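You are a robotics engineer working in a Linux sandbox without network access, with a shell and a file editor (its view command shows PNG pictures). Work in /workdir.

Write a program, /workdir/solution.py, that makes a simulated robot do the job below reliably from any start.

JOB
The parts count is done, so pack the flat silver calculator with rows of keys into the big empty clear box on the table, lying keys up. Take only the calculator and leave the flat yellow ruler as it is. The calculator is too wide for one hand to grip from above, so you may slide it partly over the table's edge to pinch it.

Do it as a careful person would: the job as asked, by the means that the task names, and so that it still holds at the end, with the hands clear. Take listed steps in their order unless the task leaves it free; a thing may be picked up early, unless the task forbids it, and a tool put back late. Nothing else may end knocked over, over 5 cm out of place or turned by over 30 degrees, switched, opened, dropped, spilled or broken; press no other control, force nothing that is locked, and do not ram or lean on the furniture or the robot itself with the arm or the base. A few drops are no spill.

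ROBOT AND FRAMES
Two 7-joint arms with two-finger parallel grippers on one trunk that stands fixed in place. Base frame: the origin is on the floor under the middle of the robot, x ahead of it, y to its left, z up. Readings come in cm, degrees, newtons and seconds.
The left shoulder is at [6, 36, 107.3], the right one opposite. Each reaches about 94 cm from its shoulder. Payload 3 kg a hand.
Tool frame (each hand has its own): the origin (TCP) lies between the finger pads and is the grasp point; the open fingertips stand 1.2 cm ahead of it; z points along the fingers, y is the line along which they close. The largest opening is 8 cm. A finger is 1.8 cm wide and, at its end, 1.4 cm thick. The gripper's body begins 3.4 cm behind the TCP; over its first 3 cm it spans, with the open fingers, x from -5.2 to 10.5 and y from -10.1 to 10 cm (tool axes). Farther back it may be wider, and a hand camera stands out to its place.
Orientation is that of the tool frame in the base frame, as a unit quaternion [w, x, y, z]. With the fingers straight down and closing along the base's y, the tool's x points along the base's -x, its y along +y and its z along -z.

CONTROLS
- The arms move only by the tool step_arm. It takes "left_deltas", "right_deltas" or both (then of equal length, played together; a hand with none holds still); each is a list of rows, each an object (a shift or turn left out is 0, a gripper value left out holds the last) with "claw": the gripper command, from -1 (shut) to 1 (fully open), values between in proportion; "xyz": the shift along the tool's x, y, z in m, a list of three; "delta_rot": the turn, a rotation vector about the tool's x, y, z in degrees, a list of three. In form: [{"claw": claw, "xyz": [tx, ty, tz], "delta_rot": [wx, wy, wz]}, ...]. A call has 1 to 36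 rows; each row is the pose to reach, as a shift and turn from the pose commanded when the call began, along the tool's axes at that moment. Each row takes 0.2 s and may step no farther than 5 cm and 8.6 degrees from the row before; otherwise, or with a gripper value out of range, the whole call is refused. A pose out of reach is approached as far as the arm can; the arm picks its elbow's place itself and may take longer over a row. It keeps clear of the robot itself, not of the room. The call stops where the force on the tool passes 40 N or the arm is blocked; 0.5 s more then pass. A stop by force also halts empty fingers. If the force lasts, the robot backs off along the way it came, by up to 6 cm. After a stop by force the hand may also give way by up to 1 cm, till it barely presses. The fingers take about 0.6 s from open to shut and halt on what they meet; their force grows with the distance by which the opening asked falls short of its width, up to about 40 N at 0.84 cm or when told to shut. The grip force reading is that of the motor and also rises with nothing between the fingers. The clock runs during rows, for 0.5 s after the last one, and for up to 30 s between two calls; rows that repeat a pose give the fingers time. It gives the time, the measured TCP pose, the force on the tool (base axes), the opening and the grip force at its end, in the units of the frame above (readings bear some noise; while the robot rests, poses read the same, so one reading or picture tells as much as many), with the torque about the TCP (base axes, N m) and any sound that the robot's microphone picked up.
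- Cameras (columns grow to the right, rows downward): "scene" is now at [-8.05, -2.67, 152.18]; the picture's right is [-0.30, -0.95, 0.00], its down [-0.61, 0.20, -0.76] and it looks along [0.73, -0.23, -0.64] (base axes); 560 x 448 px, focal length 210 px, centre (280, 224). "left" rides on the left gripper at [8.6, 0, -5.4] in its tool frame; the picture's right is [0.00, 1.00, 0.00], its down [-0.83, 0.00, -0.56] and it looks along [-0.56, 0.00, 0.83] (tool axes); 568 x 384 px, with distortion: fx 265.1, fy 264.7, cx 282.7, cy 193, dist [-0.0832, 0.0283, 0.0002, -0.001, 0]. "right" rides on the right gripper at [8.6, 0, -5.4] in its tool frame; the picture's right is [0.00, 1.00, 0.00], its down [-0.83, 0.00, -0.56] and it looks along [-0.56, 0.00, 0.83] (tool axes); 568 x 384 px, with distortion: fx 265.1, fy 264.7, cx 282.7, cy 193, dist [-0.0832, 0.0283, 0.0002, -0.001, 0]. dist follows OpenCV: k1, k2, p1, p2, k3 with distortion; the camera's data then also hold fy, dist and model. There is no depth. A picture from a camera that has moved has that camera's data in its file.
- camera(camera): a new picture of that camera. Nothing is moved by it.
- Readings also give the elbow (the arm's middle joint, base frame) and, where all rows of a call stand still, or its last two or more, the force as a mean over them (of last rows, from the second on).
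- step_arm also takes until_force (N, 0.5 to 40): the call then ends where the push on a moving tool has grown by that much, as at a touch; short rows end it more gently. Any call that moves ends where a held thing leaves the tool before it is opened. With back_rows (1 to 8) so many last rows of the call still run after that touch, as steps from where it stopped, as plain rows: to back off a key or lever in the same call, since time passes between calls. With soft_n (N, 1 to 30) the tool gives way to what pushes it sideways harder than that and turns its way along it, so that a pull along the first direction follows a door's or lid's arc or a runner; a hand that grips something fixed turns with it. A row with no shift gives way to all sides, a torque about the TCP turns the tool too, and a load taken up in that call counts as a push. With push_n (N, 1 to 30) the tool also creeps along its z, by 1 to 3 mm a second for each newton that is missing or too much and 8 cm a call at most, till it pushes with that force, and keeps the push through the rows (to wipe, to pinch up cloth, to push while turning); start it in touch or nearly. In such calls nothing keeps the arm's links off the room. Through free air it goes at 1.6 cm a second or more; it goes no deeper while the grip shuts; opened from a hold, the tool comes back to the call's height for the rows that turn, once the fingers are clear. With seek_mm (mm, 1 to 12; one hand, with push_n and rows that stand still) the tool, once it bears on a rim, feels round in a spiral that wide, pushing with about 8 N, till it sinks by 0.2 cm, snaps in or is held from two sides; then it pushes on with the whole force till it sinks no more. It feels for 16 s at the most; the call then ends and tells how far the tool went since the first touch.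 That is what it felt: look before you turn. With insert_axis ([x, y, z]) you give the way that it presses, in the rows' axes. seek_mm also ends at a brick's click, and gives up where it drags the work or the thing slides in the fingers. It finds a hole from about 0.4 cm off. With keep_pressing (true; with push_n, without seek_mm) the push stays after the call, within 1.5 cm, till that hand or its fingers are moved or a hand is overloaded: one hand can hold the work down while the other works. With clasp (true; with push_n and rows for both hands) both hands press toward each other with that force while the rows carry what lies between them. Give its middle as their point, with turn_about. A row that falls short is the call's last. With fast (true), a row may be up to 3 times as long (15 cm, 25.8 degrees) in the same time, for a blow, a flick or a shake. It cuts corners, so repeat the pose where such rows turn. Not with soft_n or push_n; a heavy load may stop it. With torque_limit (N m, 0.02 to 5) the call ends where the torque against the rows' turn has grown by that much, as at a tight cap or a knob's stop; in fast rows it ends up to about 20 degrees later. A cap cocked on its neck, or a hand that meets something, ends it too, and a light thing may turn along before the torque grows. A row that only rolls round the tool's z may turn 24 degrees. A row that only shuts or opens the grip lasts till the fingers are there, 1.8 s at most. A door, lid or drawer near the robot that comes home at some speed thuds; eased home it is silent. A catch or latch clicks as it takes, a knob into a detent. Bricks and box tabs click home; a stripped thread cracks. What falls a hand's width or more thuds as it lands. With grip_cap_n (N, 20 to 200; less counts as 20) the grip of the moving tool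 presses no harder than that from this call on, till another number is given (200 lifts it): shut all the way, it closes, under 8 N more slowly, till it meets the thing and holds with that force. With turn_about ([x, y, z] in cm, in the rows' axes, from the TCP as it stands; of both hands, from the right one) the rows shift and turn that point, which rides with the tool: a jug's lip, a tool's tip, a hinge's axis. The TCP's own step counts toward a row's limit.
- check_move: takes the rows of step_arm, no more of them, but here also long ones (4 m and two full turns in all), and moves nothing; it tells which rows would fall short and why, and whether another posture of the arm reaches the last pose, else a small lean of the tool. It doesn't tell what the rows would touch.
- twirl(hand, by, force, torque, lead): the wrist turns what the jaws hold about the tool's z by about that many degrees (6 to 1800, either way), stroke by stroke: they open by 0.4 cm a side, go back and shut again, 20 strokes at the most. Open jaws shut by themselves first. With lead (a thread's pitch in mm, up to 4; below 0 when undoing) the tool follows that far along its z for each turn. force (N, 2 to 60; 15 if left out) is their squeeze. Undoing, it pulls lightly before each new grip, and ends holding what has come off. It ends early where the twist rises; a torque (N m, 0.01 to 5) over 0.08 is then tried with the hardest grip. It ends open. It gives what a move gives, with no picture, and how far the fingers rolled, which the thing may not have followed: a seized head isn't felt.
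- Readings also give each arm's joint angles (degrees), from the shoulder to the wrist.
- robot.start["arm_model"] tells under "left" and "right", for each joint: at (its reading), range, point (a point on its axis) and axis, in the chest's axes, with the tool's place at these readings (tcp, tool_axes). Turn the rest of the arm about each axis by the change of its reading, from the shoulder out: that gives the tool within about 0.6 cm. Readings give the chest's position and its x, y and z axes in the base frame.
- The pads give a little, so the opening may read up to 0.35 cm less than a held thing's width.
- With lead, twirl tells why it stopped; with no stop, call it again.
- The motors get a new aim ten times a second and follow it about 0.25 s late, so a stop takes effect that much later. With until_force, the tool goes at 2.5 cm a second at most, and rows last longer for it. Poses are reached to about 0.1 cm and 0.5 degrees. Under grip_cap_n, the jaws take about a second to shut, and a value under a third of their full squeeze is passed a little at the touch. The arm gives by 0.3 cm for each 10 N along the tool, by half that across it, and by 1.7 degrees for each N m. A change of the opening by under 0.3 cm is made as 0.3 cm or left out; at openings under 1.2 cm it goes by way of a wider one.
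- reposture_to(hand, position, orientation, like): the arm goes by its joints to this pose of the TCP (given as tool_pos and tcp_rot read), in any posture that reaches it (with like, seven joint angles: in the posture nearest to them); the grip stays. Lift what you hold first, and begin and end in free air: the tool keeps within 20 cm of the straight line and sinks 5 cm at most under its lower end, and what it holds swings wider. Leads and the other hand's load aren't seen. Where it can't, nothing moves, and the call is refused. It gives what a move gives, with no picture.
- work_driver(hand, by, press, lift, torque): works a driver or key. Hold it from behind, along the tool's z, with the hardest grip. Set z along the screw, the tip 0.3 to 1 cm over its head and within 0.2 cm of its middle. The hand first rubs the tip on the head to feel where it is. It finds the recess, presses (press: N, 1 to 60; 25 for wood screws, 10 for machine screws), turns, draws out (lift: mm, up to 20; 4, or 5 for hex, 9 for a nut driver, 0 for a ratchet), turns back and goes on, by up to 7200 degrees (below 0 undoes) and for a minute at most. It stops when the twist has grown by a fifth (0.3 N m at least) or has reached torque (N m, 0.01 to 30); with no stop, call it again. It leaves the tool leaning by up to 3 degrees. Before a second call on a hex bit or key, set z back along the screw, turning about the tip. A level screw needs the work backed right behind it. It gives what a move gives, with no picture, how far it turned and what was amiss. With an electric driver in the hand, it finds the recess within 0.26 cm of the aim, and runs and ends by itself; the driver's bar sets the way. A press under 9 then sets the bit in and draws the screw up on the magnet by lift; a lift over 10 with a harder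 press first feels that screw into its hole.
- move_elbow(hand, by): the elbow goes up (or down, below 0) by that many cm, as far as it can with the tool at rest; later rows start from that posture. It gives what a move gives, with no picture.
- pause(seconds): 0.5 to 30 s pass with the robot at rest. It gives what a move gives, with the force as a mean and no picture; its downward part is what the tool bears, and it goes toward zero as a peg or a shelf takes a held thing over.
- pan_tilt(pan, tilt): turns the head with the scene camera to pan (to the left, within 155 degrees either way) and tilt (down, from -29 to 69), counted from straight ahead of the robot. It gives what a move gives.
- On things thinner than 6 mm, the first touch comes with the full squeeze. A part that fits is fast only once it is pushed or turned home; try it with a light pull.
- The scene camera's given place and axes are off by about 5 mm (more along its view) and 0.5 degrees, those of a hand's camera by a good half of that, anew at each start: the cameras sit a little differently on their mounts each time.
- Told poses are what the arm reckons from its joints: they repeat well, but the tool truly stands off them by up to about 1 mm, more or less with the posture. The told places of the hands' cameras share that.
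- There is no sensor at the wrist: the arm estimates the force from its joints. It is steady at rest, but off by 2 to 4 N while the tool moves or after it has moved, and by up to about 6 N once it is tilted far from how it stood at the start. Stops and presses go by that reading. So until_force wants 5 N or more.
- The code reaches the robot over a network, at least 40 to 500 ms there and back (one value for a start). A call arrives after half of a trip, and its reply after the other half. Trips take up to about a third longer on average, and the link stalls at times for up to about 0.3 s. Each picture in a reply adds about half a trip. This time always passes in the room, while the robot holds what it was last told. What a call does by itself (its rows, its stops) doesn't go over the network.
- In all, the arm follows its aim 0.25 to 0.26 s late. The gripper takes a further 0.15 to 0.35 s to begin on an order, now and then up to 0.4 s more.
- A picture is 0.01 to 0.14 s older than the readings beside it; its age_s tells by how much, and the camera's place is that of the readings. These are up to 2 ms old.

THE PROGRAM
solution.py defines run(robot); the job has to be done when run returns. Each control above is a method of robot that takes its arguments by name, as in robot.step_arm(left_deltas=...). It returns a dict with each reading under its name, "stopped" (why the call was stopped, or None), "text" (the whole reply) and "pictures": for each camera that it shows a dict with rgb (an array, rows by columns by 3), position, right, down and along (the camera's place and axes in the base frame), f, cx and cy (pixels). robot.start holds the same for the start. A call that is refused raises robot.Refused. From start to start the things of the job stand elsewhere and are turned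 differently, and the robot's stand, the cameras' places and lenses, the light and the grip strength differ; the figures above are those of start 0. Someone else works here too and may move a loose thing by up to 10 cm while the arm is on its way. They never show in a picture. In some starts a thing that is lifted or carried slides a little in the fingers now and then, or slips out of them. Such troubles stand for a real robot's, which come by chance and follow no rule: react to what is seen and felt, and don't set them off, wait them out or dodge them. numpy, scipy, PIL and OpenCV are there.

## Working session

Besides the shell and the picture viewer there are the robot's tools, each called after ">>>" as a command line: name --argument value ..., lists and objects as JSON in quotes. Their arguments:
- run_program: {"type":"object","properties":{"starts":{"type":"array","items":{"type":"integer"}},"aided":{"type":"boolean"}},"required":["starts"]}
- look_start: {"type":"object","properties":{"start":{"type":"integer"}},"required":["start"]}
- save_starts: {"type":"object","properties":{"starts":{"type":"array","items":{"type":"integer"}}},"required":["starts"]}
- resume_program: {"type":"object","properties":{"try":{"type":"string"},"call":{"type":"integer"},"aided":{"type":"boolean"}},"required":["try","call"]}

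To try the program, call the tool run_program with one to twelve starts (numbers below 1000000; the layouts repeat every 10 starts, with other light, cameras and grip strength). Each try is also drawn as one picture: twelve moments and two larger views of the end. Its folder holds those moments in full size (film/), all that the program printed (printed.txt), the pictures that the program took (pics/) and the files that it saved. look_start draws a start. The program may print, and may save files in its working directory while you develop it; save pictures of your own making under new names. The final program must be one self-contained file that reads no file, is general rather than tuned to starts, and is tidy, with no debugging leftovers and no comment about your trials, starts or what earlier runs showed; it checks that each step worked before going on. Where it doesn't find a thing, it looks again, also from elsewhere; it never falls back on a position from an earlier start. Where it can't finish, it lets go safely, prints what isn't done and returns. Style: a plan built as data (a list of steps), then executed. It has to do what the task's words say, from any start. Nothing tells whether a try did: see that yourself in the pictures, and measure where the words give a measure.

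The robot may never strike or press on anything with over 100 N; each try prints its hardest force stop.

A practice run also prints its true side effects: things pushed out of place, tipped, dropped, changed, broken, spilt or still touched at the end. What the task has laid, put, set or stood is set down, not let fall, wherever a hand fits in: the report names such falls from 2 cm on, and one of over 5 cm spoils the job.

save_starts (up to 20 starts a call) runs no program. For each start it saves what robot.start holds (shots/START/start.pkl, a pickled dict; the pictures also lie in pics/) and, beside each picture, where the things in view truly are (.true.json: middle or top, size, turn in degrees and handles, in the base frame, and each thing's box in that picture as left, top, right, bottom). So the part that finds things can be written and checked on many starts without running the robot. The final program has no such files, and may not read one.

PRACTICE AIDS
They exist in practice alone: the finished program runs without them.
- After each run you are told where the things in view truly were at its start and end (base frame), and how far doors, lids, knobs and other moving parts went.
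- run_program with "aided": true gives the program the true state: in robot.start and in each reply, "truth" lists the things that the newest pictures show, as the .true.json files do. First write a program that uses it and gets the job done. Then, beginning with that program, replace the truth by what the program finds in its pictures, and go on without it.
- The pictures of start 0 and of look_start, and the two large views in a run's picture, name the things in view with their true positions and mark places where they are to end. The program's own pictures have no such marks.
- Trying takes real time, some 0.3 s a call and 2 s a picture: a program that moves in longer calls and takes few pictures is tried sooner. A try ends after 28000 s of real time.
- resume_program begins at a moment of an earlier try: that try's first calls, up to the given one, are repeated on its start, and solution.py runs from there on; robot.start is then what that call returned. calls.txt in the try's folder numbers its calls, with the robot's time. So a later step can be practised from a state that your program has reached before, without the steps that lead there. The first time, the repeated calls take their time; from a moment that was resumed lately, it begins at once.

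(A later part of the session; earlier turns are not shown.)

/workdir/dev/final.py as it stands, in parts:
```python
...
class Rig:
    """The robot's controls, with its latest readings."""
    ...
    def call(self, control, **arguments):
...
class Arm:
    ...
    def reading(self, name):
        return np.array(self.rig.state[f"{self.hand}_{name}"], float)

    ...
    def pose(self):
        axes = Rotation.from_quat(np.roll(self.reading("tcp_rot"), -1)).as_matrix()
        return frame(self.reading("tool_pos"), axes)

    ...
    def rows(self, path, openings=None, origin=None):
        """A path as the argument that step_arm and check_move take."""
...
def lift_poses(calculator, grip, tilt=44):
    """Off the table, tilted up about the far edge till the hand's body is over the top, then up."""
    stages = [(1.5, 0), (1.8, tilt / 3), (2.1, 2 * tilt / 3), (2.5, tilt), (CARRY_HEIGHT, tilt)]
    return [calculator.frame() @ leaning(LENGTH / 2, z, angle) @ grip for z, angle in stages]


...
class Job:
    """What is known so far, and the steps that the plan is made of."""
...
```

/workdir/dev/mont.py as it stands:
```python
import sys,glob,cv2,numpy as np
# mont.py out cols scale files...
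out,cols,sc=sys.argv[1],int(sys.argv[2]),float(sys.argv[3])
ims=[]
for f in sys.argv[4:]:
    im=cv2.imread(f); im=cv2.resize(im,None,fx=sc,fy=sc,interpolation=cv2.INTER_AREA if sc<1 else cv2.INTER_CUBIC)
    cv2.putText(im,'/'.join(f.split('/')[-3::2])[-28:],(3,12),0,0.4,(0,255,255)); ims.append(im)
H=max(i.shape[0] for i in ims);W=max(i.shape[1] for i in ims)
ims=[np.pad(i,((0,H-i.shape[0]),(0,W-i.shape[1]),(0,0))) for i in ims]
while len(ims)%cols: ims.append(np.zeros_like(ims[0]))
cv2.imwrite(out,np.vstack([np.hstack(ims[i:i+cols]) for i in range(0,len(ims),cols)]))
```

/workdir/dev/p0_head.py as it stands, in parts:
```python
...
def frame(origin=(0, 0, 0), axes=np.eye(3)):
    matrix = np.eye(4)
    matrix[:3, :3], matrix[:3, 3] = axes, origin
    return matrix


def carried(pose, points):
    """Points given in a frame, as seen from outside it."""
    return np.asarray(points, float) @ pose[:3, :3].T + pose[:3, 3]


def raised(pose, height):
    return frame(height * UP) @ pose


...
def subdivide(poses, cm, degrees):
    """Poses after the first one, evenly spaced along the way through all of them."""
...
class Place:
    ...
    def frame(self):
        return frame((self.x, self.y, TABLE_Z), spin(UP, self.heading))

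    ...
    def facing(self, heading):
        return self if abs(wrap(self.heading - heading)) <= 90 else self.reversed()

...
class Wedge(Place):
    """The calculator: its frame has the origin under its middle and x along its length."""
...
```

View /tmp/retry.png

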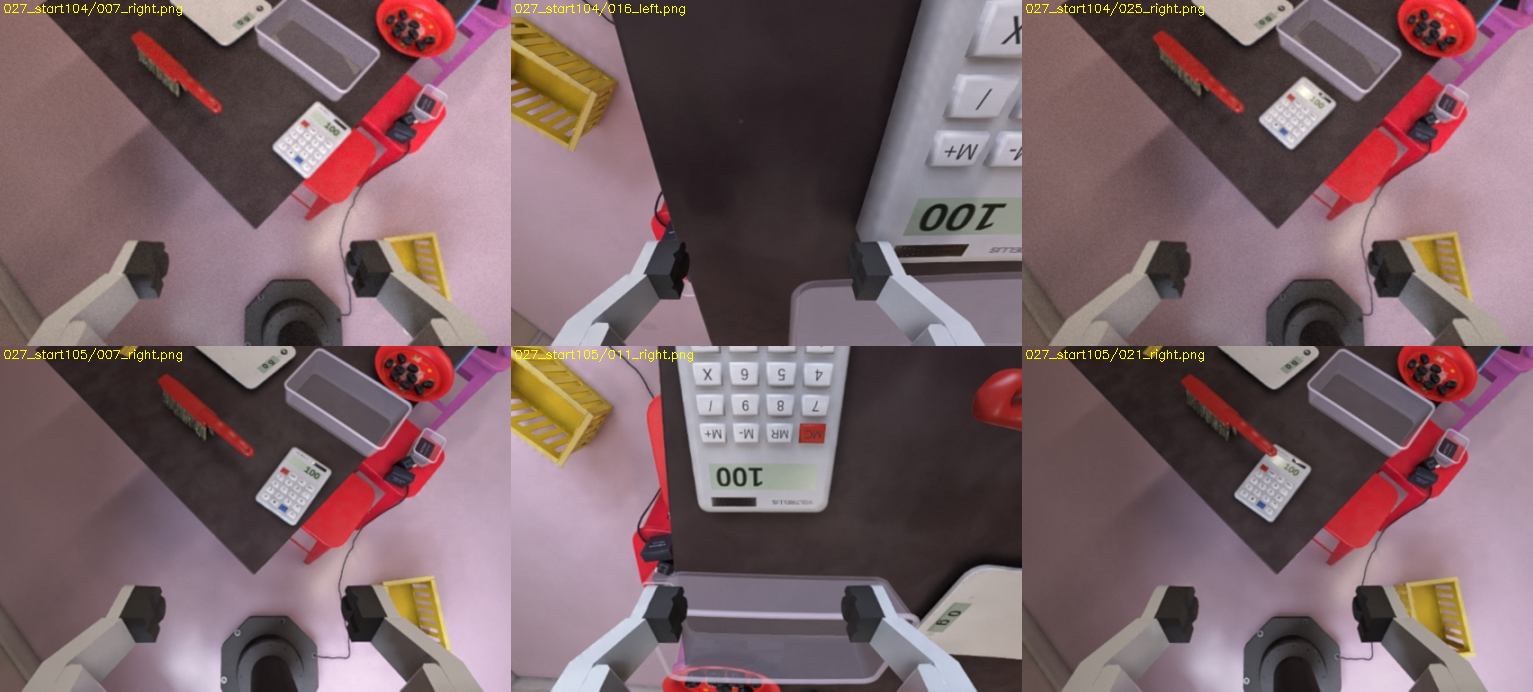

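>>> run_program --starts '[110,111,112,113,114,115,116,117,118,119]'

```text
start 110: the program ran to its end; ended at 88 s after 37 calls; force stops 0; side effects: none; picture: runs/028_start110/film.png
truly, at the start (base frame, cm): calculator middle [69.9, -4.1, 76.0], turned 57.0 degrees; clear box top [85.8, -11.7, 75.4], turned 45.0 degrees; ruler middle [115.5, 27.1, 75.1], turned -52.0 degrees; hand brush middle [76.0, 18.0, 78.9], turned 45.0 degrees; big clear box middle [85.8, -11.7, 77.7], turned 45.0 degrees
truly, at the end (base frame, cm): calculator middle [88.9, -7.9, 76.4], turned 135.0 degrees; clear box top [86.1, -11.4, 75.4], turned 45.0 degrees; ruler middle [115.5, 27.1, 75.1], turned -52.0 degrees; big clear box middle [86.1, -11.4, 77.7], turned 45.0 degrees; kitchen scale tare button middle [97.1, 0.3, 76.9], slid to -0.0 (shut 0.0, open 0.2); hand brush middle [76.0, 18.0, 78.9], turned 45.0 degrees; cord lock button middle [95.0, -30.1, 76.0], slid to -0.0 (shut 0.0, open 0.4); finished cord lock middle [94.5, -30.8, 76.0], turned 143.0 degrees; cord lock button middle [96.4, -28.5, 76.0], slid to -0.0 (shut 0.0, open 0.4); finished cord lock middle [97.1, -28.1, 76.0], turned -63.0 degrees; finished cord lock middle [93.2, -33.8, 76.0], turned 114.0 degrees; cord lock button middle [93.9, -33.5, 76.0], slid to -0.0 (shut 0.0, open 0.4); finished cord lock middle [96.7, -32.7, 76.0], turned 120.0 degrees; finished cord lock middle [99.1, -29.9, 76.0], turned 131.0 degrees; cord lock button middle [97.4, -32.3, 76.0], slid to -0.0 (shut 0.0, open 0.4); cord lock button middle [99.6, -29.4, 76.0], slid to -0.0 (shut 0.0, open 0.4)
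truly, parts that move: kitchen scale tare button slides from 0 (shut) to 2 (open) mm: -0 at the start, -0 to -0 on the way, -0 at the end; cord lock button slides from 0 (shut) to 4 (open) mm: -0 at the start, -0 to -0 on the way, -0 at the end
The calculator lies keys up in the box.

start 111: the program ran to its end; ended at 127 s after 51 calls; force stops 0; side effects: none; picture: runs/028_start111/film.png
truly, at the start (base frame, cm): calculator middle [59.0, 4.7, 76.0], turned 175.0 degrees; clear box top [80.8, -8.0, 75.4], turned 88.0 degrees; ruler middle [112.3, 44.6, 75.1], turned 128.0 degrees; hand brush middle [74.8, 23.9, 78.9], turned 45.0 degrees; finished cord lock middle [86.1, -33.8, 76.0], turned 114.0 degrees; finished cord lock middle [87.5, -30.8, 76.0], turned 143.0 degrees; big clear box middle [80.8, -8.0, 77.7], turned 88.0 degrees; cord lock button middle [87.9, -30.1, 76.0], slid to -0.0 (shut 0.0, open 0.4); cord lock button middle [89.3, -28.5, 76.0], slid to -0.0 (shut 0.0, open 0.4); cord lock button middle [88.1, -35.7, 76.0], slid to -0.0 (shut 0.0, open 0.4); finished cord lock middle [87.9, -36.5, 76.0], turned 171.0 degrees; finished cord lock middle [90.0, -28.1, 76.0], turned -63.0 degrees; finished cord lock middle [89.6, -32.7, 76.0], turned 120.0 degrees; finished cord lock middle [92.0, -29.9, 76.0], turned 131.0 degrees; red plate middle [91.9, -33.1, 76.1], turned -45.0 degrees; cord lock button middle [92.4, -33.9, 76.0], slid to -0.0 (shut 0.0, open 0.4)
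truly, at the end (base frame, cm): calculator middle [80.6, -3.1, 76.4], turned -2.0 degrees; clear box top [80.8, -7.6, 75.4], turned 88.0 degrees; ruler middle [112.3, 44.6, 75.1], turned 128.0 degrees; big clear box middle [80.8, -7.6, 77.7], turned 88.0 degrees; cord lock button middle [89.3, -28.5, 76.0], slid to -0.0 (shut 0.0, open 0.4); cord lock button middle [87.9, -30.1, 76.0], slid to -0.0 (shut 0.0, open 0.4); finished cord lock middle [87.5, -30.8, 76.0], turned 143.0 degrees; finished cord lock middle [90.0, -28.1, 76.0], turned -63.0 degrees; kitchen scale tare button middle [95.9, 6.1, 76.9], slid to -0.0 (shut 0.0, open 0.2); hand brush middle [74.8, 23.9, 78.9], turned 45.0 degrees; finished cord lock middle [86.1, -33.8, 76.0], turned 114.0 degrees; cord lock button middle [86.9, -33.5, 76.0], slid to -0.0 (shut 0.0, open 0.4); finished cord lock middle [92.0, -29.9, 76.0], turned 131.0 degrees; finished cord lock middle [94.0, -27.4, 76.0], turned 57.0 degrees; finished cord lock middle [89.6, -32.7, 76.0], turned 120.0 degrees; cord lock button middle [92.6, -29.4, 76.0], slid to -0.0 (shut 0.0, open 0.4)
truly, parts that move: cord lock button slides from 0 (shut) to 4 (open) mm: -0 at the start, -0 to -0 on the way, -0 at the end; kitchen scale tare button slides from 0 (shut) to 2 (open) mm: -0 at the start, -0 to -0 on the way, -0 at the end
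Could not put two fingertips on the calculator: the calculator is not where it was expected.
The calculator lies keys up in the box.

start 112: the program ran to its end; ended at 124 s after 48 calls; force stops 0; side effects: none; picture: runs/028_start112/film.png
truly, at the start (base frame, cm): calculator middle [49.6, 9.2, 76.0], turned 51.0 degrees; clear box top [72.1, -3.6, 75.4], turned 76.0 degrees; ruler middle [118.3, 37.5, 75.1], turned 159.0 degrees; hand brush middle [63.4, 28.5, 78.9], turned 45.0 degrees; big clear box middle [72.1, -3.6, 77.7], turned 76.0 degrees; kitchen scale middle [86.8, 20.8, 75.9], turned -45.0 degrees; kitchen scale tare button middle [84.6, 10.8, 76.9], slid to -0.0 (shut 0.0, open 0.2)
truly, at the end (base frame, cm): calculator middle [73.0, 0.8, 76.4], turned 166.0 degrees; clear box top [72.1, -3.6, 75.4], turned 76.0 degrees; ruler middle [118.3, 37.5, 75.1], turned 159.0 degrees; big clear box middle [72.1, -3.6, 77.7], turned 76.0 degrees; hand brush middle [63.3, 28.7, 78.9], turned 45.0 degrees; kitchen scale tare button middle [84.6, 10.8, 76.9], slid to -0.0 (shut 0.0, open 0.2)
truly, parts that move: kitchen scale tare button slides from 0 (shut) to 2 (open) mm: -0 at the start, -0 to -0 on the way, -0 at the end
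Could not put two fingertips on the calculator: the calculator is not where it was expected.
The calculator lies keys up in the box.

start 113: the program ran to its end; ended at 85 s after 38 calls; force stops 0; side effects: none; picture: runs/028_start113/film.png
truly, at the start (base frame, cm): calculator middle [54.4, 11.2, 76.0], turned -132.0 degrees; clear box top [76.7, -4.2, 75.4], turned -93.0 degrees; ruler middle [107.2, 33.9, 75.1], turned -62.0 degrees; hand brush middle [71.3, 27.7, 78.9], turned 45.0 degrees; big clear box middle [76.7, -4.2, 77.7], turned -93.0 degrees
truly, at the end (base frame, cm): calculator middle [76.8, -9.5, 76.4], turned 177.0 degrees; clear box top [76.7, -5.0, 75.4], turned -93.0 degrees; ruler middle [107.2, 33.9, 75.1], turned -62.0 degrees; big clear box middle [76.7, -5.0, 77.7], turned -93.0 degrees; kitchen scale tare button middle [92.4, 10.0, 76.9], slid to -0.0 (shut 0.0, open 0.2); hand brush middle [71.3, 27.7, 78.9], turned 45.0 degrees
truly, parts that move: kitchen scale tare button slides from 0 (shut) to 2 (open) mm: -0 at the start, -0 to -0 on the way, -0 at the end; cord lock button slides from 0 (shut) to 4 (open) mm: -0 at the start, -0 to -0 on the way, -0 at the end
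The calculator lies keys up in the box.

start 114: the program ran to its end; ended at 233 s after 90 calls; force stops 0; side effects: none; picture: runs/028_start114/film.png
truly, at the start (base frame, cm): calculator middle [64.8, 5.7, 76.0], turned -134.0 degrees; clear box top [86.3, 4.2, 75.4], turned -132.0 degrees; ruler middle [130.0, 40.7, 75.1], turned 128.0 degrees; hand brush middle [78.1, 34.3, 78.9], turned 45.0 degrees; finished cord lock middle [89.7, -23.2, 76.0], turned 114.0 degrees; finished cord lock middle [91.0, -20.1, 76.0], turned 143.0 degrees; finished cord lock middle [91.5, -25.9, 76.0], turned 171.0 degrees; finished cord lock middle [93.1, -22.0, 76.0], turned 120.0 degrees; cord lock button middle [92.8, -17.9, 76.0], slid to -0.0 (shut 0.0, open 0.4); finished cord lock middle [93.5, -17.5, 76.0], turned -63.0 degrees; finished cord lock middle [95.5, -19.3, 76.0], turned 131.0 degrees; red plate middle [95.5, -22.4, 76.1], turned -45.0 degrees; finished cord lock middle [96.4, -22.6, 76.0], turned -34.0 degrees
truly, at the end (base frame, cm): calculator middle [52.6, 13.2, 80.0], turned 127.0 degrees; clear box top [86.3, 4.2, 75.4], turned -132.0 degrees; ruler middle [130.0, 40.7, 75.1], turned 128.0 degrees; hand brush middle [78.1, 34.3, 78.9], turned 45.0 degrees
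truly, parts that move: cord lock button slides from 0 (shut) to 4 (open) mm: -0 at the start, -0 to -0 on the way, -0 at the end; kitchen scale tare button slides from 0 (shut) to 2 (open) mm: -0 at the start, -0 to -0 on the way, -0 at the end
Could not carry the calculator over the box: the left arm was stopped (stopped in row 18 (left hand): the held thing left the tool; the commanded pose is now the measured one).
Could not find the calculator, the box and the table's edges: no view shows the calculator.
Could not find the calculator, the box and the table's edges: no view shows the calculator.
Could not find the calculator, the box and the table's edges: no view shows the calculator.
Could not find the calculator, the box and the table's edges: no view shows the calculator.
Could not find the calculator, the box and the table's edges: no view shows the calculator.
Not done: the calculator is not packed into the box.

start 115: the program ran to its end; ended at 92 s after 37 calls; force stops 0; side effects: none; picture: runs/028_start115/film.png
truly, at the start (base frame, cm): calculator middle [61.0, -1.4, 76.0], turned -126.0 degrees; clear box top [80.0, -13.5, 75.4], turned 51.0 degrees; ruler middle [111.4, 33.1, 75.1], turned -29.0 degrees; hand brush middle [74.8, 17.2, 78.9], turned 45.0 degrees; big clear box middle [80.0, -13.5, 77.7], turned 51.0 degrees; finished cord lock middle [86.1, -33.8, 76.0], turned 114.0 degrees; finished cord lock middle [87.5, -30.8, 76.0], turned 143.0 degrees; cord lock button middle [87.9, -30.1, 76.0], slid to -0.0 (shut 0.0, open 0.4); cord lock button middle [89.3, -28.5, 76.0], slid to -0.0 (shut 0.0, open 0.4); cord lock button middle [88.1, -35.7, 76.0], slid to -0.0 (shut 0.0, open 0.4); finished cord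 lock middle [87.9, -36.5, 76.0], turned 171.0 degrees; finished cord lock middle [90.0, -28.1, 76.0], turned -63.0 degrees; finished cord lock middle [89.6, -32.7, 76.0], turned 120.0 degrees; finished cord lock middle [92.0, -29.9, 76.0], turned 131.0 degrees; red plate middle [91.9, -33.1, 76.1], turned -45.0 degrees; cord lock button middle [92.4, -33.9, 76.0], slid to -0.0 (shut 0.0, open 0.4)
truly, at the end (base frame, cm): calculator middle [83.3, -9.3, 76.4], turned -39.0 degrees; clear box top [80.5, -12.8, 75.4], turned 51.0 degrees; ruler middle [111.4, 33.1, 75.1], turned -29.0 degrees; big clear box middle [80.5, -12.8, 77.7], turned 51.0 degrees; finished cord lock middle [87.5, -30.8, 76.0], turned 143.0 degrees; cord lock button middle [87.9, -30.1, 76.0], slid to -0.0 (shut 0.0, open 0.4); cord lock button middle [89.3, -28.5, 76.0], slid to -0.0 (shut 0.0, open 0.4); finished cord lock middle [90.0, -28.1, 76.0], turned -63.0 degrees; finished cord lock middle [86.1, -33.8, 76.0], turned 114.0 degrees; cord lock button middle [86.9, -33.5, 76.0], slid to -0.0 (shut 0.0, open 0.4); finished cord lock middle [89.6, -32.7, 76.0], turned 120.0 degrees; cord lock button middle [90.3, -32.3, 76.0], slid to -0.0 (shut 0.0, open 0.4); finished cord lock middle [92.0, -29.9, 76.0], turned 131.0 degrees; cord lock button middle [92.6, -29.4, 76.0], slid to -0.0 (shut 0.0, open 0.4); cord lock button middle [88.1, -35.7, 76.0], slid to -0.0 (shut 0.0, open 0.4); hand brush middle [74.8, 17.2, 78.9], turned 45.0 degrees
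truly, parts that move: cord lock button slides from 0 (shut) to 4 (open) mm: -0 at the start, -0 to -0 on the way, -0 at the end; kitchen scale tare button slides from 0 (shut) to 2 (open) mm: -0 at the start, -0 to -0 on the way, -0 at the end
The calculator lies keys up in the box.

start 116: the program ran to its end; ended at 106 s after 39 calls; force stops 0; side effects: none; picture: runs/028_start116/film.png
truly, at the start (base frame, cm): calculator middle [71.0, 10.5, 76.0], turned -18.0 degrees; clear box top [83.7, -5.6, 75.4], turned 65.0 degrees; ruler middle [122.8, 47.1, 75.1], turned 148.0 degrees; hand brush middle [89.2, 38.4, 78.9], turned 45.0 degrees; finished cord lock middle [93.2, -26.7, 76.0], turned 114.0 degrees; big clear box middle [83.7, -5.6, 77.7], turned 65.0 degrees; finished cord lock middle [95.0, -29.4, 76.0], turned 171.0 degrees; finished cord lock middle [94.5, -23.7, 76.0], turned 143.0 degrees; finished cord lock middle [96.7, -25.6, 76.0], turned 120.0 degrees; cord lock button middle [96.4, -21.4, 76.0], slid to -0.0 (shut 0.0, open 0.4)
truly, at the end (base frame, cm): calculator middle [86.0, -0.6, 76.4], turned -24.0 degrees; clear box top [84.1, -4.8, 75.4], turned 66.0 degrees; ruler middle [122.8, 47.1, 75.1], turned 148.0 degrees; big clear box middle [84.1, -4.8, 77.7], turned 66.0 degrees; finished cord lock middle [94.5, -23.7, 76.0], turned 143.0 degrees; cord lock button middle [95.0, -23.0, 76.0], slid to -0.0 (shut 0.0, open 0.4); cord lock button middle [96.4, -21.4, 76.0], slid to -0.0 (shut 0.0, open 0.4); finished cord lock middle [97.1, -21.0, 76.0], turned -63.0 degrees; finished cord lock middle [93.2, -26.7, 76.0], turned 114.0 degrees; cord lock button middle [93.9, -26.4, 76.0], slid to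 -0.0 (shut 0.0, open 0.4); finished cord lock middle [96.7, -25.6, 76.0], turned 120.0 degrees
truly, parts that move: cord lock button slides from 0 (shut) to 4 (open) mm: -0 at the start, -0 to -0 on the way, -0 at the end; kitchen scale tare button slides from 0 (shut) to 2 (open) mm: -0 at the start, -0 to -0 on the way, -0 at the end
The calculator lies keys up in the box.

start 117: the program ran to its end; ended at 124 s after 51 calls; force stops 1, the hardest at 40 N; side effects: none; picture: runs/028_start117/film.png
truly, at the start (base frame, cm): calculator middle [57.8, 11.4, 76.0], turned -9.0 degrees; clear box top [78.5, -5.1, 75.4], turned 148.0 degrees; ruler middle [125.0, 25.5, 75.1], turned -61.0 degrees; big clear box middle [78.5, -5.1, 77.7], turned 148.0 degrees; hand brush middle [78.1, 27.3, 78.9], turned 45.0 degrees; finished cord lock middle [89.7, -30.3, 76.0], turned 114.0 degrees; finished cord lock middle [91.0, -27.2, 76.0], turned 143.0 degrees; cord lock button middle [92.8, -24.9, 76.0], slid to -0.0 (shut 0.0, open 0.4); finished cord lock middle [93.5, -24.6, 76.0], turned -63.0 degrees; cord lock button middle [91.6, -32.2, 76.0], slid to -0.0 (shut 0.0, open 0.4); finished cord lock middle [93.1, -29.1, 76.0], turned 120.0 degrees; finished cord lock middle [91.5, -33.0, 76.0], turned 171.0 degrees; finished cord lock middle [95.5, -26.3, 76.0], turned 131.0 degrees; red plate middle [95.5, -29.5, 76.1], turned -45.0 degrees; finished cord lock middle [97.5, -23.8, 76.0], turned 57.0 degrees; finished cord lock middle [96.4, -29.7, 76.0], turned -34.0 degrees
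truly, at the end (base frame, cm): calculator middle [82.4, -7.4, 76.4], turned 58.0 degrees; clear box top [78.5, -5.1, 75.4], turned 148.0 degrees; ruler middle [125.0, 25.5, 75.1], turned -61.0 degrees; big clear box middle [78.5, -5.1, 77.7], turned 148.0 degrees
truly, parts that move: cord lock button slides from 0 (shut) to 4 (open) mm: -0 at the start, -0 to -0 on the way, -0 at the end; kitchen scale tare button slides from 0 (shut) to 2 (open) mm: -0 at the start, -0 to -0 on the way, -0 at the end
Could not slide the calculator partly over the edge: the left arm was stopped (stopped in row 30 (left hand): the force on the tool passed its limit at 40 N (the readings are from after the stop); the commanded pose is now the measured one).
The calculator lies keys up in the box.

start 118: the program ran to its end; ended at 122 s after 48 calls; force stops 0; side effects: none; picture: runs/028_start118/film.png
truly, at the start (base frame, cm): calculator middle [55.8, 3.9, 76.0], turned -110.0 degrees; clear box top [83.1, -4.6, 75.4], turned 154.0 degrees; ruler middle [124.7, 28.4, 75.1], turned 139.0 degrees; hand brush middle [84.4, 26.4, 78.9], turned 45.0 degrees; big clear box middle [83.1, -4.6, 77.7], turned 154.0 degrees; finished cord lock middle [89.7, -37.4, 76.0], turned 114.0 degrees; finished cord lock middle [91.0, -34.3, 76.0], turned 143.0 degrees; cord lock button middle [91.5, -33.7, 76.0], slid to -0.0 (shut 0.0, open 0.4); cord lock button middle [92.8, -32.0, 76.0], slid to -0.0 (shut 0.0, open 0.4); finished cord lock middle [91.5, -40.1, 76.0], turned 171.0 degrees; finished cord lock middle [93.5, -31.7, 76.0], turned -63.0 degrees; finished cord lock middle [93.1, -36.2, 76.0], turned 120.0 degrees
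truly, at the end (base frame, cm): calculator middle [87.5, -5.9, 76.4], turned -117.0 degrees; clear box top [83.1, -4.6, 75.4], turned 154.0 degrees; ruler middle [124.7, 28.4, 75.1], turned 139.0 degrees; big clear box middle [83.1, -4.6, 77.7], turned 154.0 degrees
truly, parts that move: cord lock button slides from 0 (shut) to 4 (open) mm: -0 at the start, -0 to -0 on the way, -0 at the end; kitchen scale tare button slides from 0 (shut) to 2 (open) mm: -0 at the start, -0 to -0 on the way, -0 at the end
Could not put two fingertips on the calculator: the calculator is not where it was expected.
The calculator lies keys up in the box.

start 119: the program ran to its end; ended at 104 s after 38 calls; force stops 0; side effects: none; picture: runs/028_start119/film.png
truly, at the start (base frame, cm): calculator middle [56.8, 16.0, 76.0], turned -180.0 degrees; clear box top [82.7, 3.3, 75.4], turned 59.0 degrees; ruler middle [110.2, 47.9, 75.1], turned 128.0 degrees; hand brush middle [80.0, 36.2, 78.9], turned 45.0 degrees; finished cord lock middle [82.6, -30.3, 76.0], turned 114.0 degrees; finished cord lock middle [83.9, -27.2, 76.0], turned 143.0 degrees; cord lock button middle [85.8, -24.9, 76.0], slid to -0.0 (shut 0.0, open 0.4); finished cord lock middle [86.5, -24.6, 76.0], turned -63.0 degrees; cord lock button middle [84.5, -32.2, 76.0], slid to -0.0 (shut 0.0, open 0.4); finished cord lock middle [86.1, -29.1, 76.0], turned 120.0 degrees; finished cord lock middle [84.4, -33.0, 76.0], turned 171.0 degrees; finished cord lock middle [88.4, -26.4, 76.0], turned 131.0 degrees; red plate middle [88.4, -29.5, 76.1], turned -45.0 degrees; finished cord lock middle [90.5, -23.8, 76.0], turned 57.0 degrees; cord lock button middle [88.9, -30.4, 76.0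], slid to -0.0 (shut 0.0, open 0.4); finished cord lock middle [89.3, -29.7, 76.0], turned -34.0 degrees
truly, at the end (base frame, cm): calculator middle [85.1, 8.2, 76.4], turned 149.0 degrees; clear box top [83.1, 4.1, 75.4], turned 59.0 degrees; ruler middle [110.2, 47.9, 75.1], turned 128.0 degrees; big clear box middle [83.1, 4.1, 77.7], turned 59.0 degrees; bottle cap middle [106.1, 0.0, 94.0], turned -45.0 degrees; green drinking bottle middle [106.1, 0.0, 84.9], turned -45.0 degrees; cord lock button middle [85.8, -24.9, 76.0], slid to -0.0 (shut 0.0, open 0.4); finished cord lock middle [86.5, -24.6, 76.0], turned -63.0 degrees; cord lock button middle [84.4, -26.6, 76.0], slid to -0.0 (shut 0.0, open 0.4); finished cord lock middle [83.9, -27.2, 76.0], turned 143.0 degrees
truly, parts that move: cord lock button slides from 0 (shut) to 4 (open) mm: -0 at the start, -0 to -0 on the way, -0 at the end; kitchen scale tare button slides from 0 (shut) to 2 (open) mm: -0 at the start, -0 to -0 on the way, -0 at the end
The calculator lies keys up in the box.
```

View /workdir/runs/028_start114/film.png

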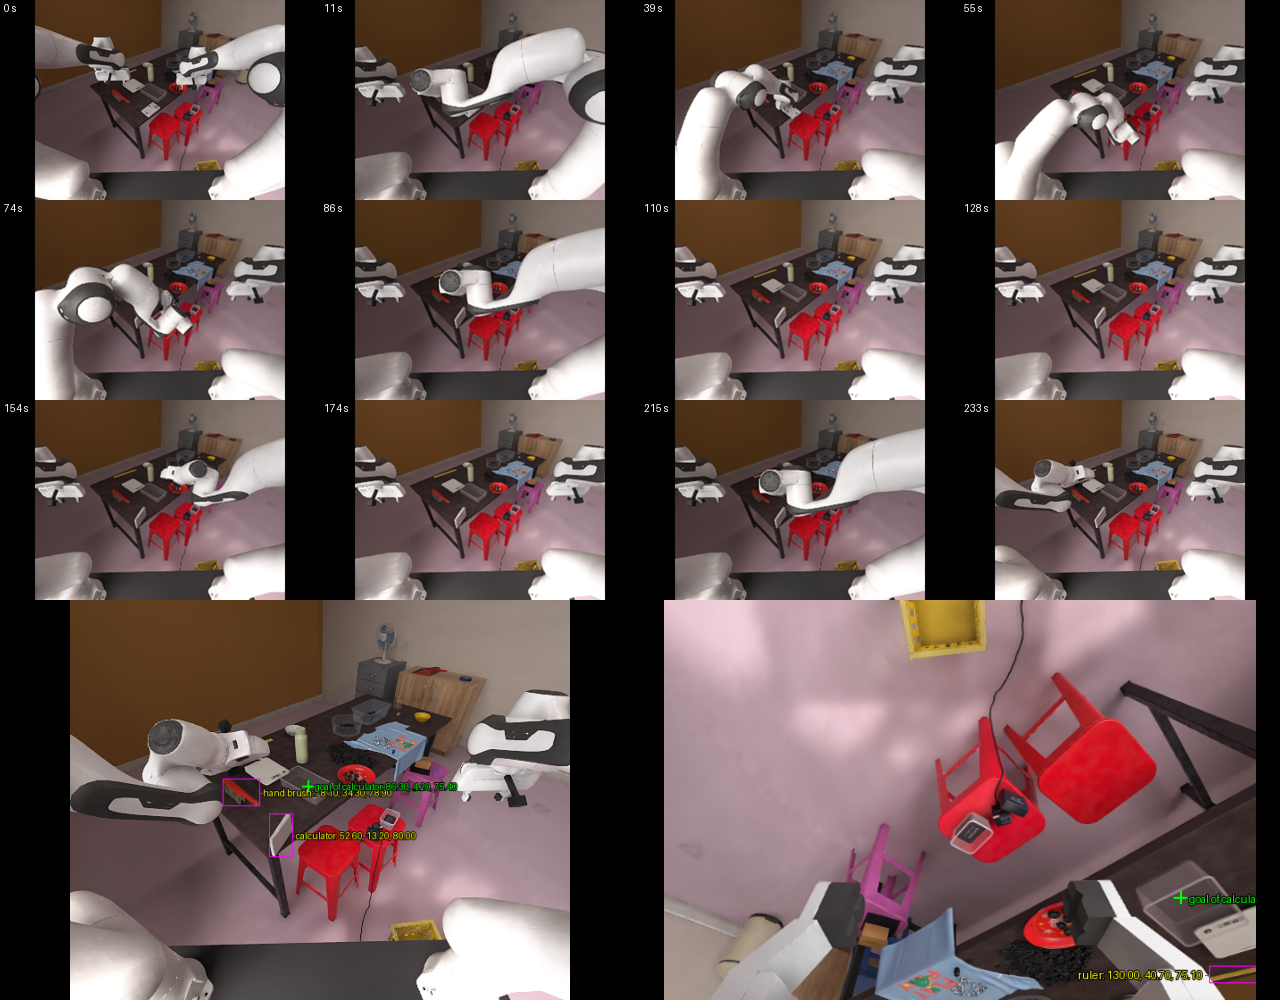

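```bash
cd /workdir; cat runs/028_start114/calls.txt | head -50 | tr '\n' ';'; echo; ls runs/028_start114/pics/*.png | xargs -n1 basename | tr '\n' ' '; echo; ls runs/028_start114/film; echo; cat runs/028_start117/calls.txt | head -30 | tr '\n' ';'; ls runs/028_start117/pics/*.png | xargs -n1 basename | tr '\n' ' '; ls dev; cat dev/mk.sh dev/fin.sh
```

```text
1 1.7 s reposture_to;2 5.6 s reposture_to;3 5.7 s camera;4 11.4 s reposture_to;5 11.5 s camera;6 23.6 s reposture_to;7 26.5 s reposture_to;8 27.7 s step_arm;9 27.8 s camera;10 29.4 s step_arm;11 31.8 s step_arm;12 31.9 s camera;13 38.9 s step_arm;14 40.5 s step_arm;15 42.1 s step_arm;16 42.2 s camera;17 48.0 s reposture_to;18 48.1 s check_move;19 49.4 s step_arm;20 49.5 s camera;21 50.9 s step_arm;22 52.1 s step_arm;23 55.5 s step_arm;24 58.0 s step_arm;25 62.0 s step_arm;26 66.0 s step_arm;27 68.0 s step_arm;28 70.4 s step_arm;29 72.0 s step_arm;30 73.8 s step_arm;31 77.2 s reposture_to;32 80.6 s reposture_to;33 80.7 s camera;34 85.4 s reposture_to;35 85.7 s camera;36 90.1 s reposture_to;37 90.2 s camera;38 95.5 s reposture_to;39 98.9 s reposture_to;40 99.0 s camera;41 103.4 s reposture_to;42 103.5 s camera;43 109.6 s reposture_to;44 112.8 s reposture_to;45 112.9 s camera;46 117.8 s reposture_to;47 117.9 s camera;48 122.3 s reposture_to;49 122.4 s camera;50 127.5 s reposture_to;
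000_left.png 000_right.png 000_scene.png 004_right.png 007_right.png 012_left.png 016_left.png 021_left.png 026_left.png 044_right.png 046_right.png 049_right.png 053_left.png 056_left.png 060_right.png 063_right.png 065_right.png 069_left.png 072_left.png 076_right.png 078_right.png 081_right.png 085_left.png 087_left.png 091_right.png 093_right.png 096_right.png 099_left.png 102_left.png 105_right.png 108_right.png 110_right.png 114_left.png 116_left.png 
00_0s.png
01_11s.png
02_39s.png
03_55s.png
04_74s.png
05_86s.png
06_110s.png
07_128s.png
08_154s.png
09_174s.png
10_215s.png
11_233s.png

1 1.4 s reposture_to;2 5.5 s reposture_to;3 5.6 s camera;4 11.4 s reposture_to;5 11.5 s camera;6 21.2 s reposture_to;7 24.0 s reposture_to;8 25.6 s step_arm;9 25.7 s camera;10 27.4 s step_arm;11 29.8 s step_arm;12 29.9 s camera;13 36.7 s step_arm;14 39.2 s step_arm;15 41.3 s reposture_to;16 44.7 s reposture_to;17 44.8 s camera;18 49.5 s reposture_to;19 49.6 s camera;20 60.4 s reposture_to;21 61.8 s step_arm;22 61.9 s camera;23 63.5 s step_arm;24 65.9 s step_arm;25 66.0 s camera;26 69.1 s step_arm;27 70.8 s step_arm;28 72.5 s step_arm;29 72.6 s camera;30 78.6 s reposture_to;000_left.png 000_right.png 000_scene.png 004_right.png 007_right.png 012_left.png 016_left.png 023_right.png 025_right.png 029_right.png 033_right.png 038_right.png 043_right.png 052_right.png 067_right.png __pycache__
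cl.py
common.py
dbg.py
ds.py
e1.py
e2.py
e3.py
e4.py
e5.py
e6.py
ed.py
face.py
feas.py
fin.sh
final.py
kin.py
lg.sh
lib.py
lib2.py
m.png
m0.png
m2.png
m4.png
m6.png
m8.png
mk.sh
mont.py
old
p0_head.py
p1_vision.py
p2_arm.py
p3_plan.py
p4_job.py
rim.py
sl.py
st.py
summ.py
tb.py
tik.py
tops.png
tops.py
tp.py
tplot.py
tq.py
tr.py
tr2.py
tv.py
x1.py
cd /workdir/dev; cat p0_head.py p1_vision.py p2_arm.py p3_plan.py p4_job.py dbg.py > ../solution.py; python3 -m py_compile ../solution.py
cd /workdir/dev; cat p0_head.py p1_vision.py p2_arm.py p3_plan.py p4_job.py | grep -v -E "^\s*(LOG\(|DEBUG\[)|#DEV" > final.py; python3 -m py_compile final.py; grep -n -E "LOG|DEBUG|truth|open\(" final.py; awk 'length>110{print FILENAME": "FNR": "length}' final.py; python3 -m pyflakes final.py 2>/dev/null; wc -l final.py
```

```bash
cd /workdir; r=runs/028_start114; python3 dev/mont.py /tmp/a.png 3 0.9 $r/pics/007_right.png $r/pics/021_left.png $r/pics/026_left.png $r/pics/044_right.png $r/pics/046_right.png $r/pics/049_right.png $r/pics/053_left.png $r/pics/056_left.png $r/film/04_74s.png; r=runs/028_start117; python3 dev/mont.py /tmp/b.png 3 0.9 $r/pics/007_right.png $r/pics/012_left.png $r/pics/016_left.png $r/pics/023_right.png $r/pics/025_right.png $r/film/03*.png
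```

```text
(no output)
```

View /tmp/a.png

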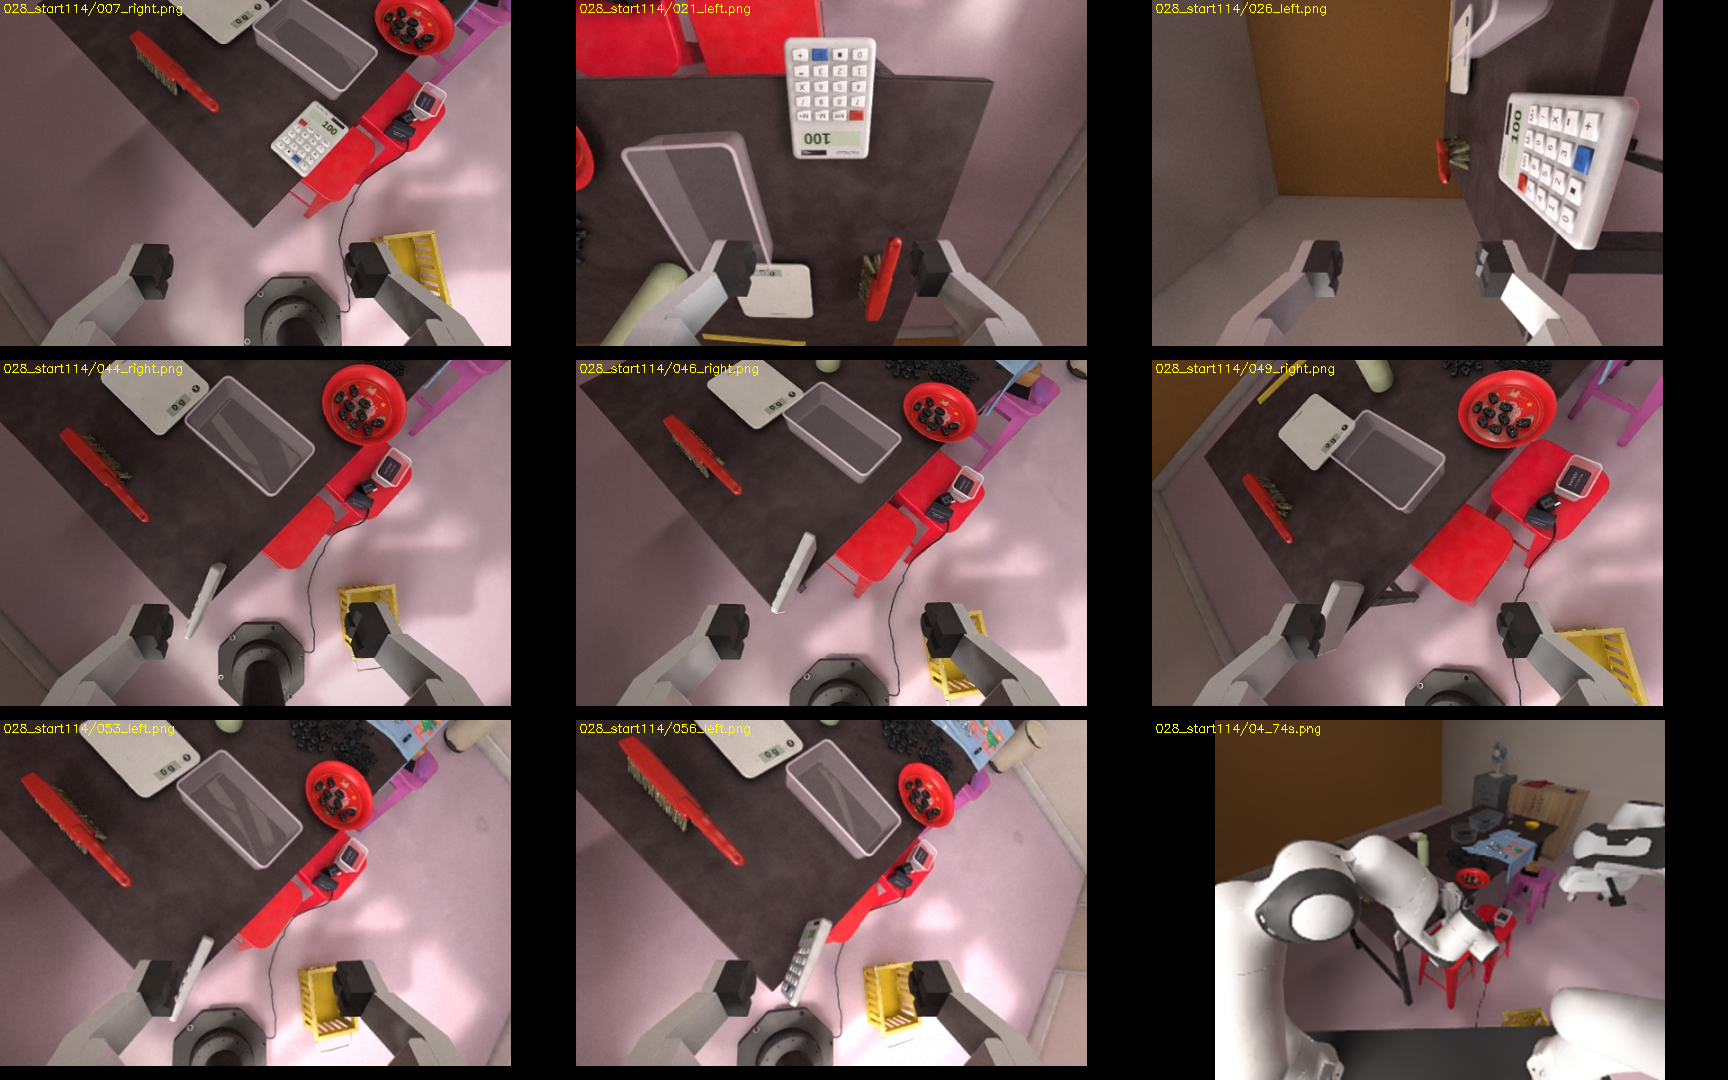

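View /tmp/b.png

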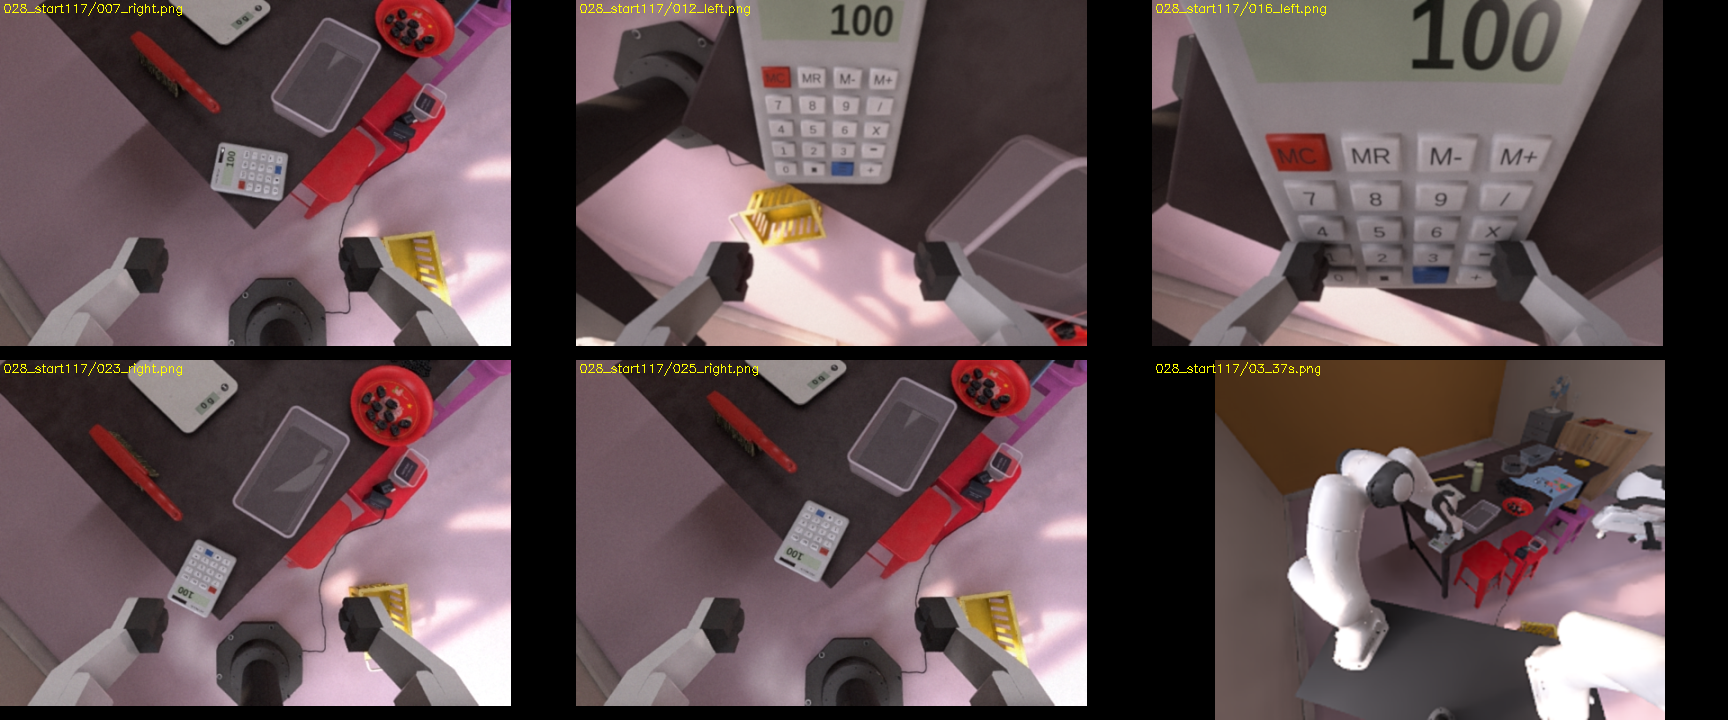

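```bash
cd /workdir; cp solution.py dev/final_v1.py; mkdir -p dev/old/v1; cp dev/p?_*.py dev/old/v1/; cat dev/dbg.py; cat > solution.py <<'E'
def run(robot):
    s = robot.start
    print(s["text"][:1500])
    r = robot.pause(seconds=1.0)
    for c in ("left", "scene"):
        r = robot.camera(camera=c)
        for t in r.get("truth", []):
            if "calc" in str(t.get("name")): print(c, t)
    print(r["left_opening"], r["left_finger_force"])
E
```

```text
DEBUG = {}
np.set_printoptions(linewidth=250, precision=2, suppress=True)
def LOOK(arm):
    return arm.look()
def LOG(job, *what, truth=True):
    import re, json
    arm = job.arm; st = job.rig.state
    line = f"[{st['time_s']}] " + ' '.join(str(w) for w in what)
    line = re.sub(r'np\.float64\(([^)]*)\)', r'\1', line); line = re.sub(r'(\d\.\d\d)\d+', r'\1', line); line = re.sub(r'\s+', ' ', line)
    line = re.sub(r', slope=-?0.05|x=|y=|heading=', '', line)
    line += f"\n      {arm.hand} p={arm.pose[:3,3]} q={arm.reading('joint angles').round().astype(int)} F={arm.reading('wrist_force')} open={arm.reading('opening')}"
    if truth and 'truth' in st:
        T = {t['name']: t for t in st['truth']}
        c = T.get('calculator'); b = T.get('clear box')
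        if c: line += f"\n      TRUE calc {c['centre']} hd={c['yaw']+90} tilt={c['tilt']} in tool={carried(np.linalg.inv(arm.pose), c['centre'])}"
        if b: line += f" box {b['top'][:2]} {b['yaw']}"
    with open('log.txt', 'a') as f: f.write(line + '\n')
```

>>> resume_program --try "028_start114" --call 25 --aided true

```text
start 114: the program crashed; ended at 64 s after 3 calls; force stops 0; side effects: none; picture: runs/029_start114/film.png
truly, at the start (base frame, cm): calculator middle [64.8, 5.7, 76.0], turned -134.0 degrees; clear box top [86.3, 4.2, 75.4], turned -132.0 degrees; ruler middle [130.0, 40.7, 75.1], turned 128.0 degrees; hand brush middle [78.1, 34.3, 78.9], turned 45.0 degrees; finished cord lock middle [89.7, -23.2, 76.0], turned 114.0 degrees; finished cord lock middle [91.0, -20.1, 76.0], turned 143.0 degrees; finished cord lock middle [91.5, -25.9, 76.0], turned 171.0 degrees; finished cord lock middle [93.1, -22.0, 76.0], turned 120.0 degrees; cord lock button middle [92.8, -17.9, 76.0], slid to -0.0 (shut 0.0, open 0.4); finished cord lock middle [93.5, -17.5, 76.0], turned -63.0 degrees; finished cord lock middle [95.5, -19.3, 76.0], turned 131.0 degrees; red plate middle [95.5, -22.4, 76.1], turned -45.0 degrees; finished cord lock middle [96.4, -22.6, 76.0], turned -34.0 degrees
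truly, at the end (base frame, cm): calculator middle [52.6, 13.2, 80.0], turned 127.0 degrees; clear box top [86.3, 4.2, 75.4], turned -132.0 degrees; ruler middle [130.0, 40.7, 75.1], turned 128.0 degrees; big clear box middle [86.3, 4.2, 77.7], turned -132.0 degrees; hand brush middle [78.1, 34.3, 78.9], turned 45.0 degrees; kitchen scale tare button middle [99.2, 16.5, 76.9], slid to -0.0 (shut 0.0, open 0.2)
truly, parts that move: cord lock button slides from 0 (shut) to 4 (open) mm: -0 at the start, -0 to -0 on the way, -0 at the end; kitchen scale tare button slides from 0 (shut) to 2 (open) mm: -0 at the start, -0 to -0 on the way, -0 at the end
time_s: 62.0
left_tool_pos: [61.19, 4.11, 94.98]
left_tcp_rot: [-0.327, 0.82, -0.39, 0.262]
left_wrist_force: [0.7, 0.7, 1.1]
left_ft_torque: [-0.26, 0.21, -0.18]
left_opening: 0.0
left_finger_force: 22.1
left_joint angles: [18.8, 21.0, 20.3, 117.0, -79.8, 50.2, -134.9]
left_elbow: [22.6, 27.29, 134.01]
right_tool_pos: [41.98, -48.03, 107.99]
right_tcp_rot: [0.002, 0.001, 1.0, 0.0]
right_wrist_force: [0.4, -0.6, 0.4]
right_ft_torque: [-0.05, 0.23, -0.07]
right_opening: 8.0
right_finger_force: 0.0
right_joint angles: [-12.5, -30.5, -5.4, 147.3, -3.0, 63.0, -15.8]
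right_elbow: [-2.89, -34.81, 138.7]
left joints allow a turn about the tool's z of: [70.0, -250.0]
chest position: [-0.02, -0.01, 107.3]
chest axes: [[1.0, 0.0, 0.0002], [0.0, 1.0, 0.0001], [-0.0002, -0.0001, 1.0]]
head pan, tilt: [-1.1, 42.5]
stopped in row 18 (left hand): the held thing left the tool; the commanded pose is now the measured one
left {'name': 'calculator', 'centre': [52.6, 13.2, 80.0], 'size': [10.0, 14.5, 2.0], 'yaw': 127.0, 'tilt': 90, 'foot_top_z': [75.0, 85.0]}
scene {'name': 'calculator', 'centre': [52.6, 13.2, 80.0], 'size': [10.0, 14.5, 2.0], 'yaw': 127.0, 'tilt': 90, 'foot_top_z': [75.0, 85.0]}
Traceback (most recent call last):
  File "solution.py", line 9, in run
    print(r["left_opening"], r["left_finger_force"])
          ~^^^^^^^^^^^^^^^^
KeyError: 'left_opening'
```

```bash
cd /workdir; cat dev/final_v1.py > solution.py; cat >> solution.py <<'E'


def run(robot):
    np.set_printoptions(linewidth=250, precision=2, suppress=True)
    job = Job.__new__(Job)
    rig = Rig(robot); arm = rig.arms["left"]
    def truth():
        r = robot.camera(camera="left")
        c = [t for t in r["truth"] if t["name"] == "calculator"]
        return c[0] if c else None
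    c = truth(); print(c, arm.pose[:3, 3], arm.opening, arm.reading("finger_force"))
    calc = Wedge(c["centre"][0], c["centre"][1], c["yaw"] + 90).facing(np.degrees(np.arctan2(arm.pose[1, 2], arm.pose[0, 2])))
    grip = np.linalg.inv(raised(calc.frame(), 0.1)) @ arm.pose
    print(calc, "\n", grip)
    path = subdivide([arm.pose, *lift_poses(calc, grip)], 1.5, 4)
    for i in range(0, len(path), 3):
        r = rig.call("step_arm", **arm.rows(path[i:i + 3]))
        c = truth()
        print(i, r["stopped"], arm.pose[:3, 3], arm.opening, c and (carried(np.linalg.inv(arm.pose), c["centre"]), c["tilt"], c["yaw"], c["foot_top_z"]))
        if r["stopped"]: break
E
```

```text
(no output)
```

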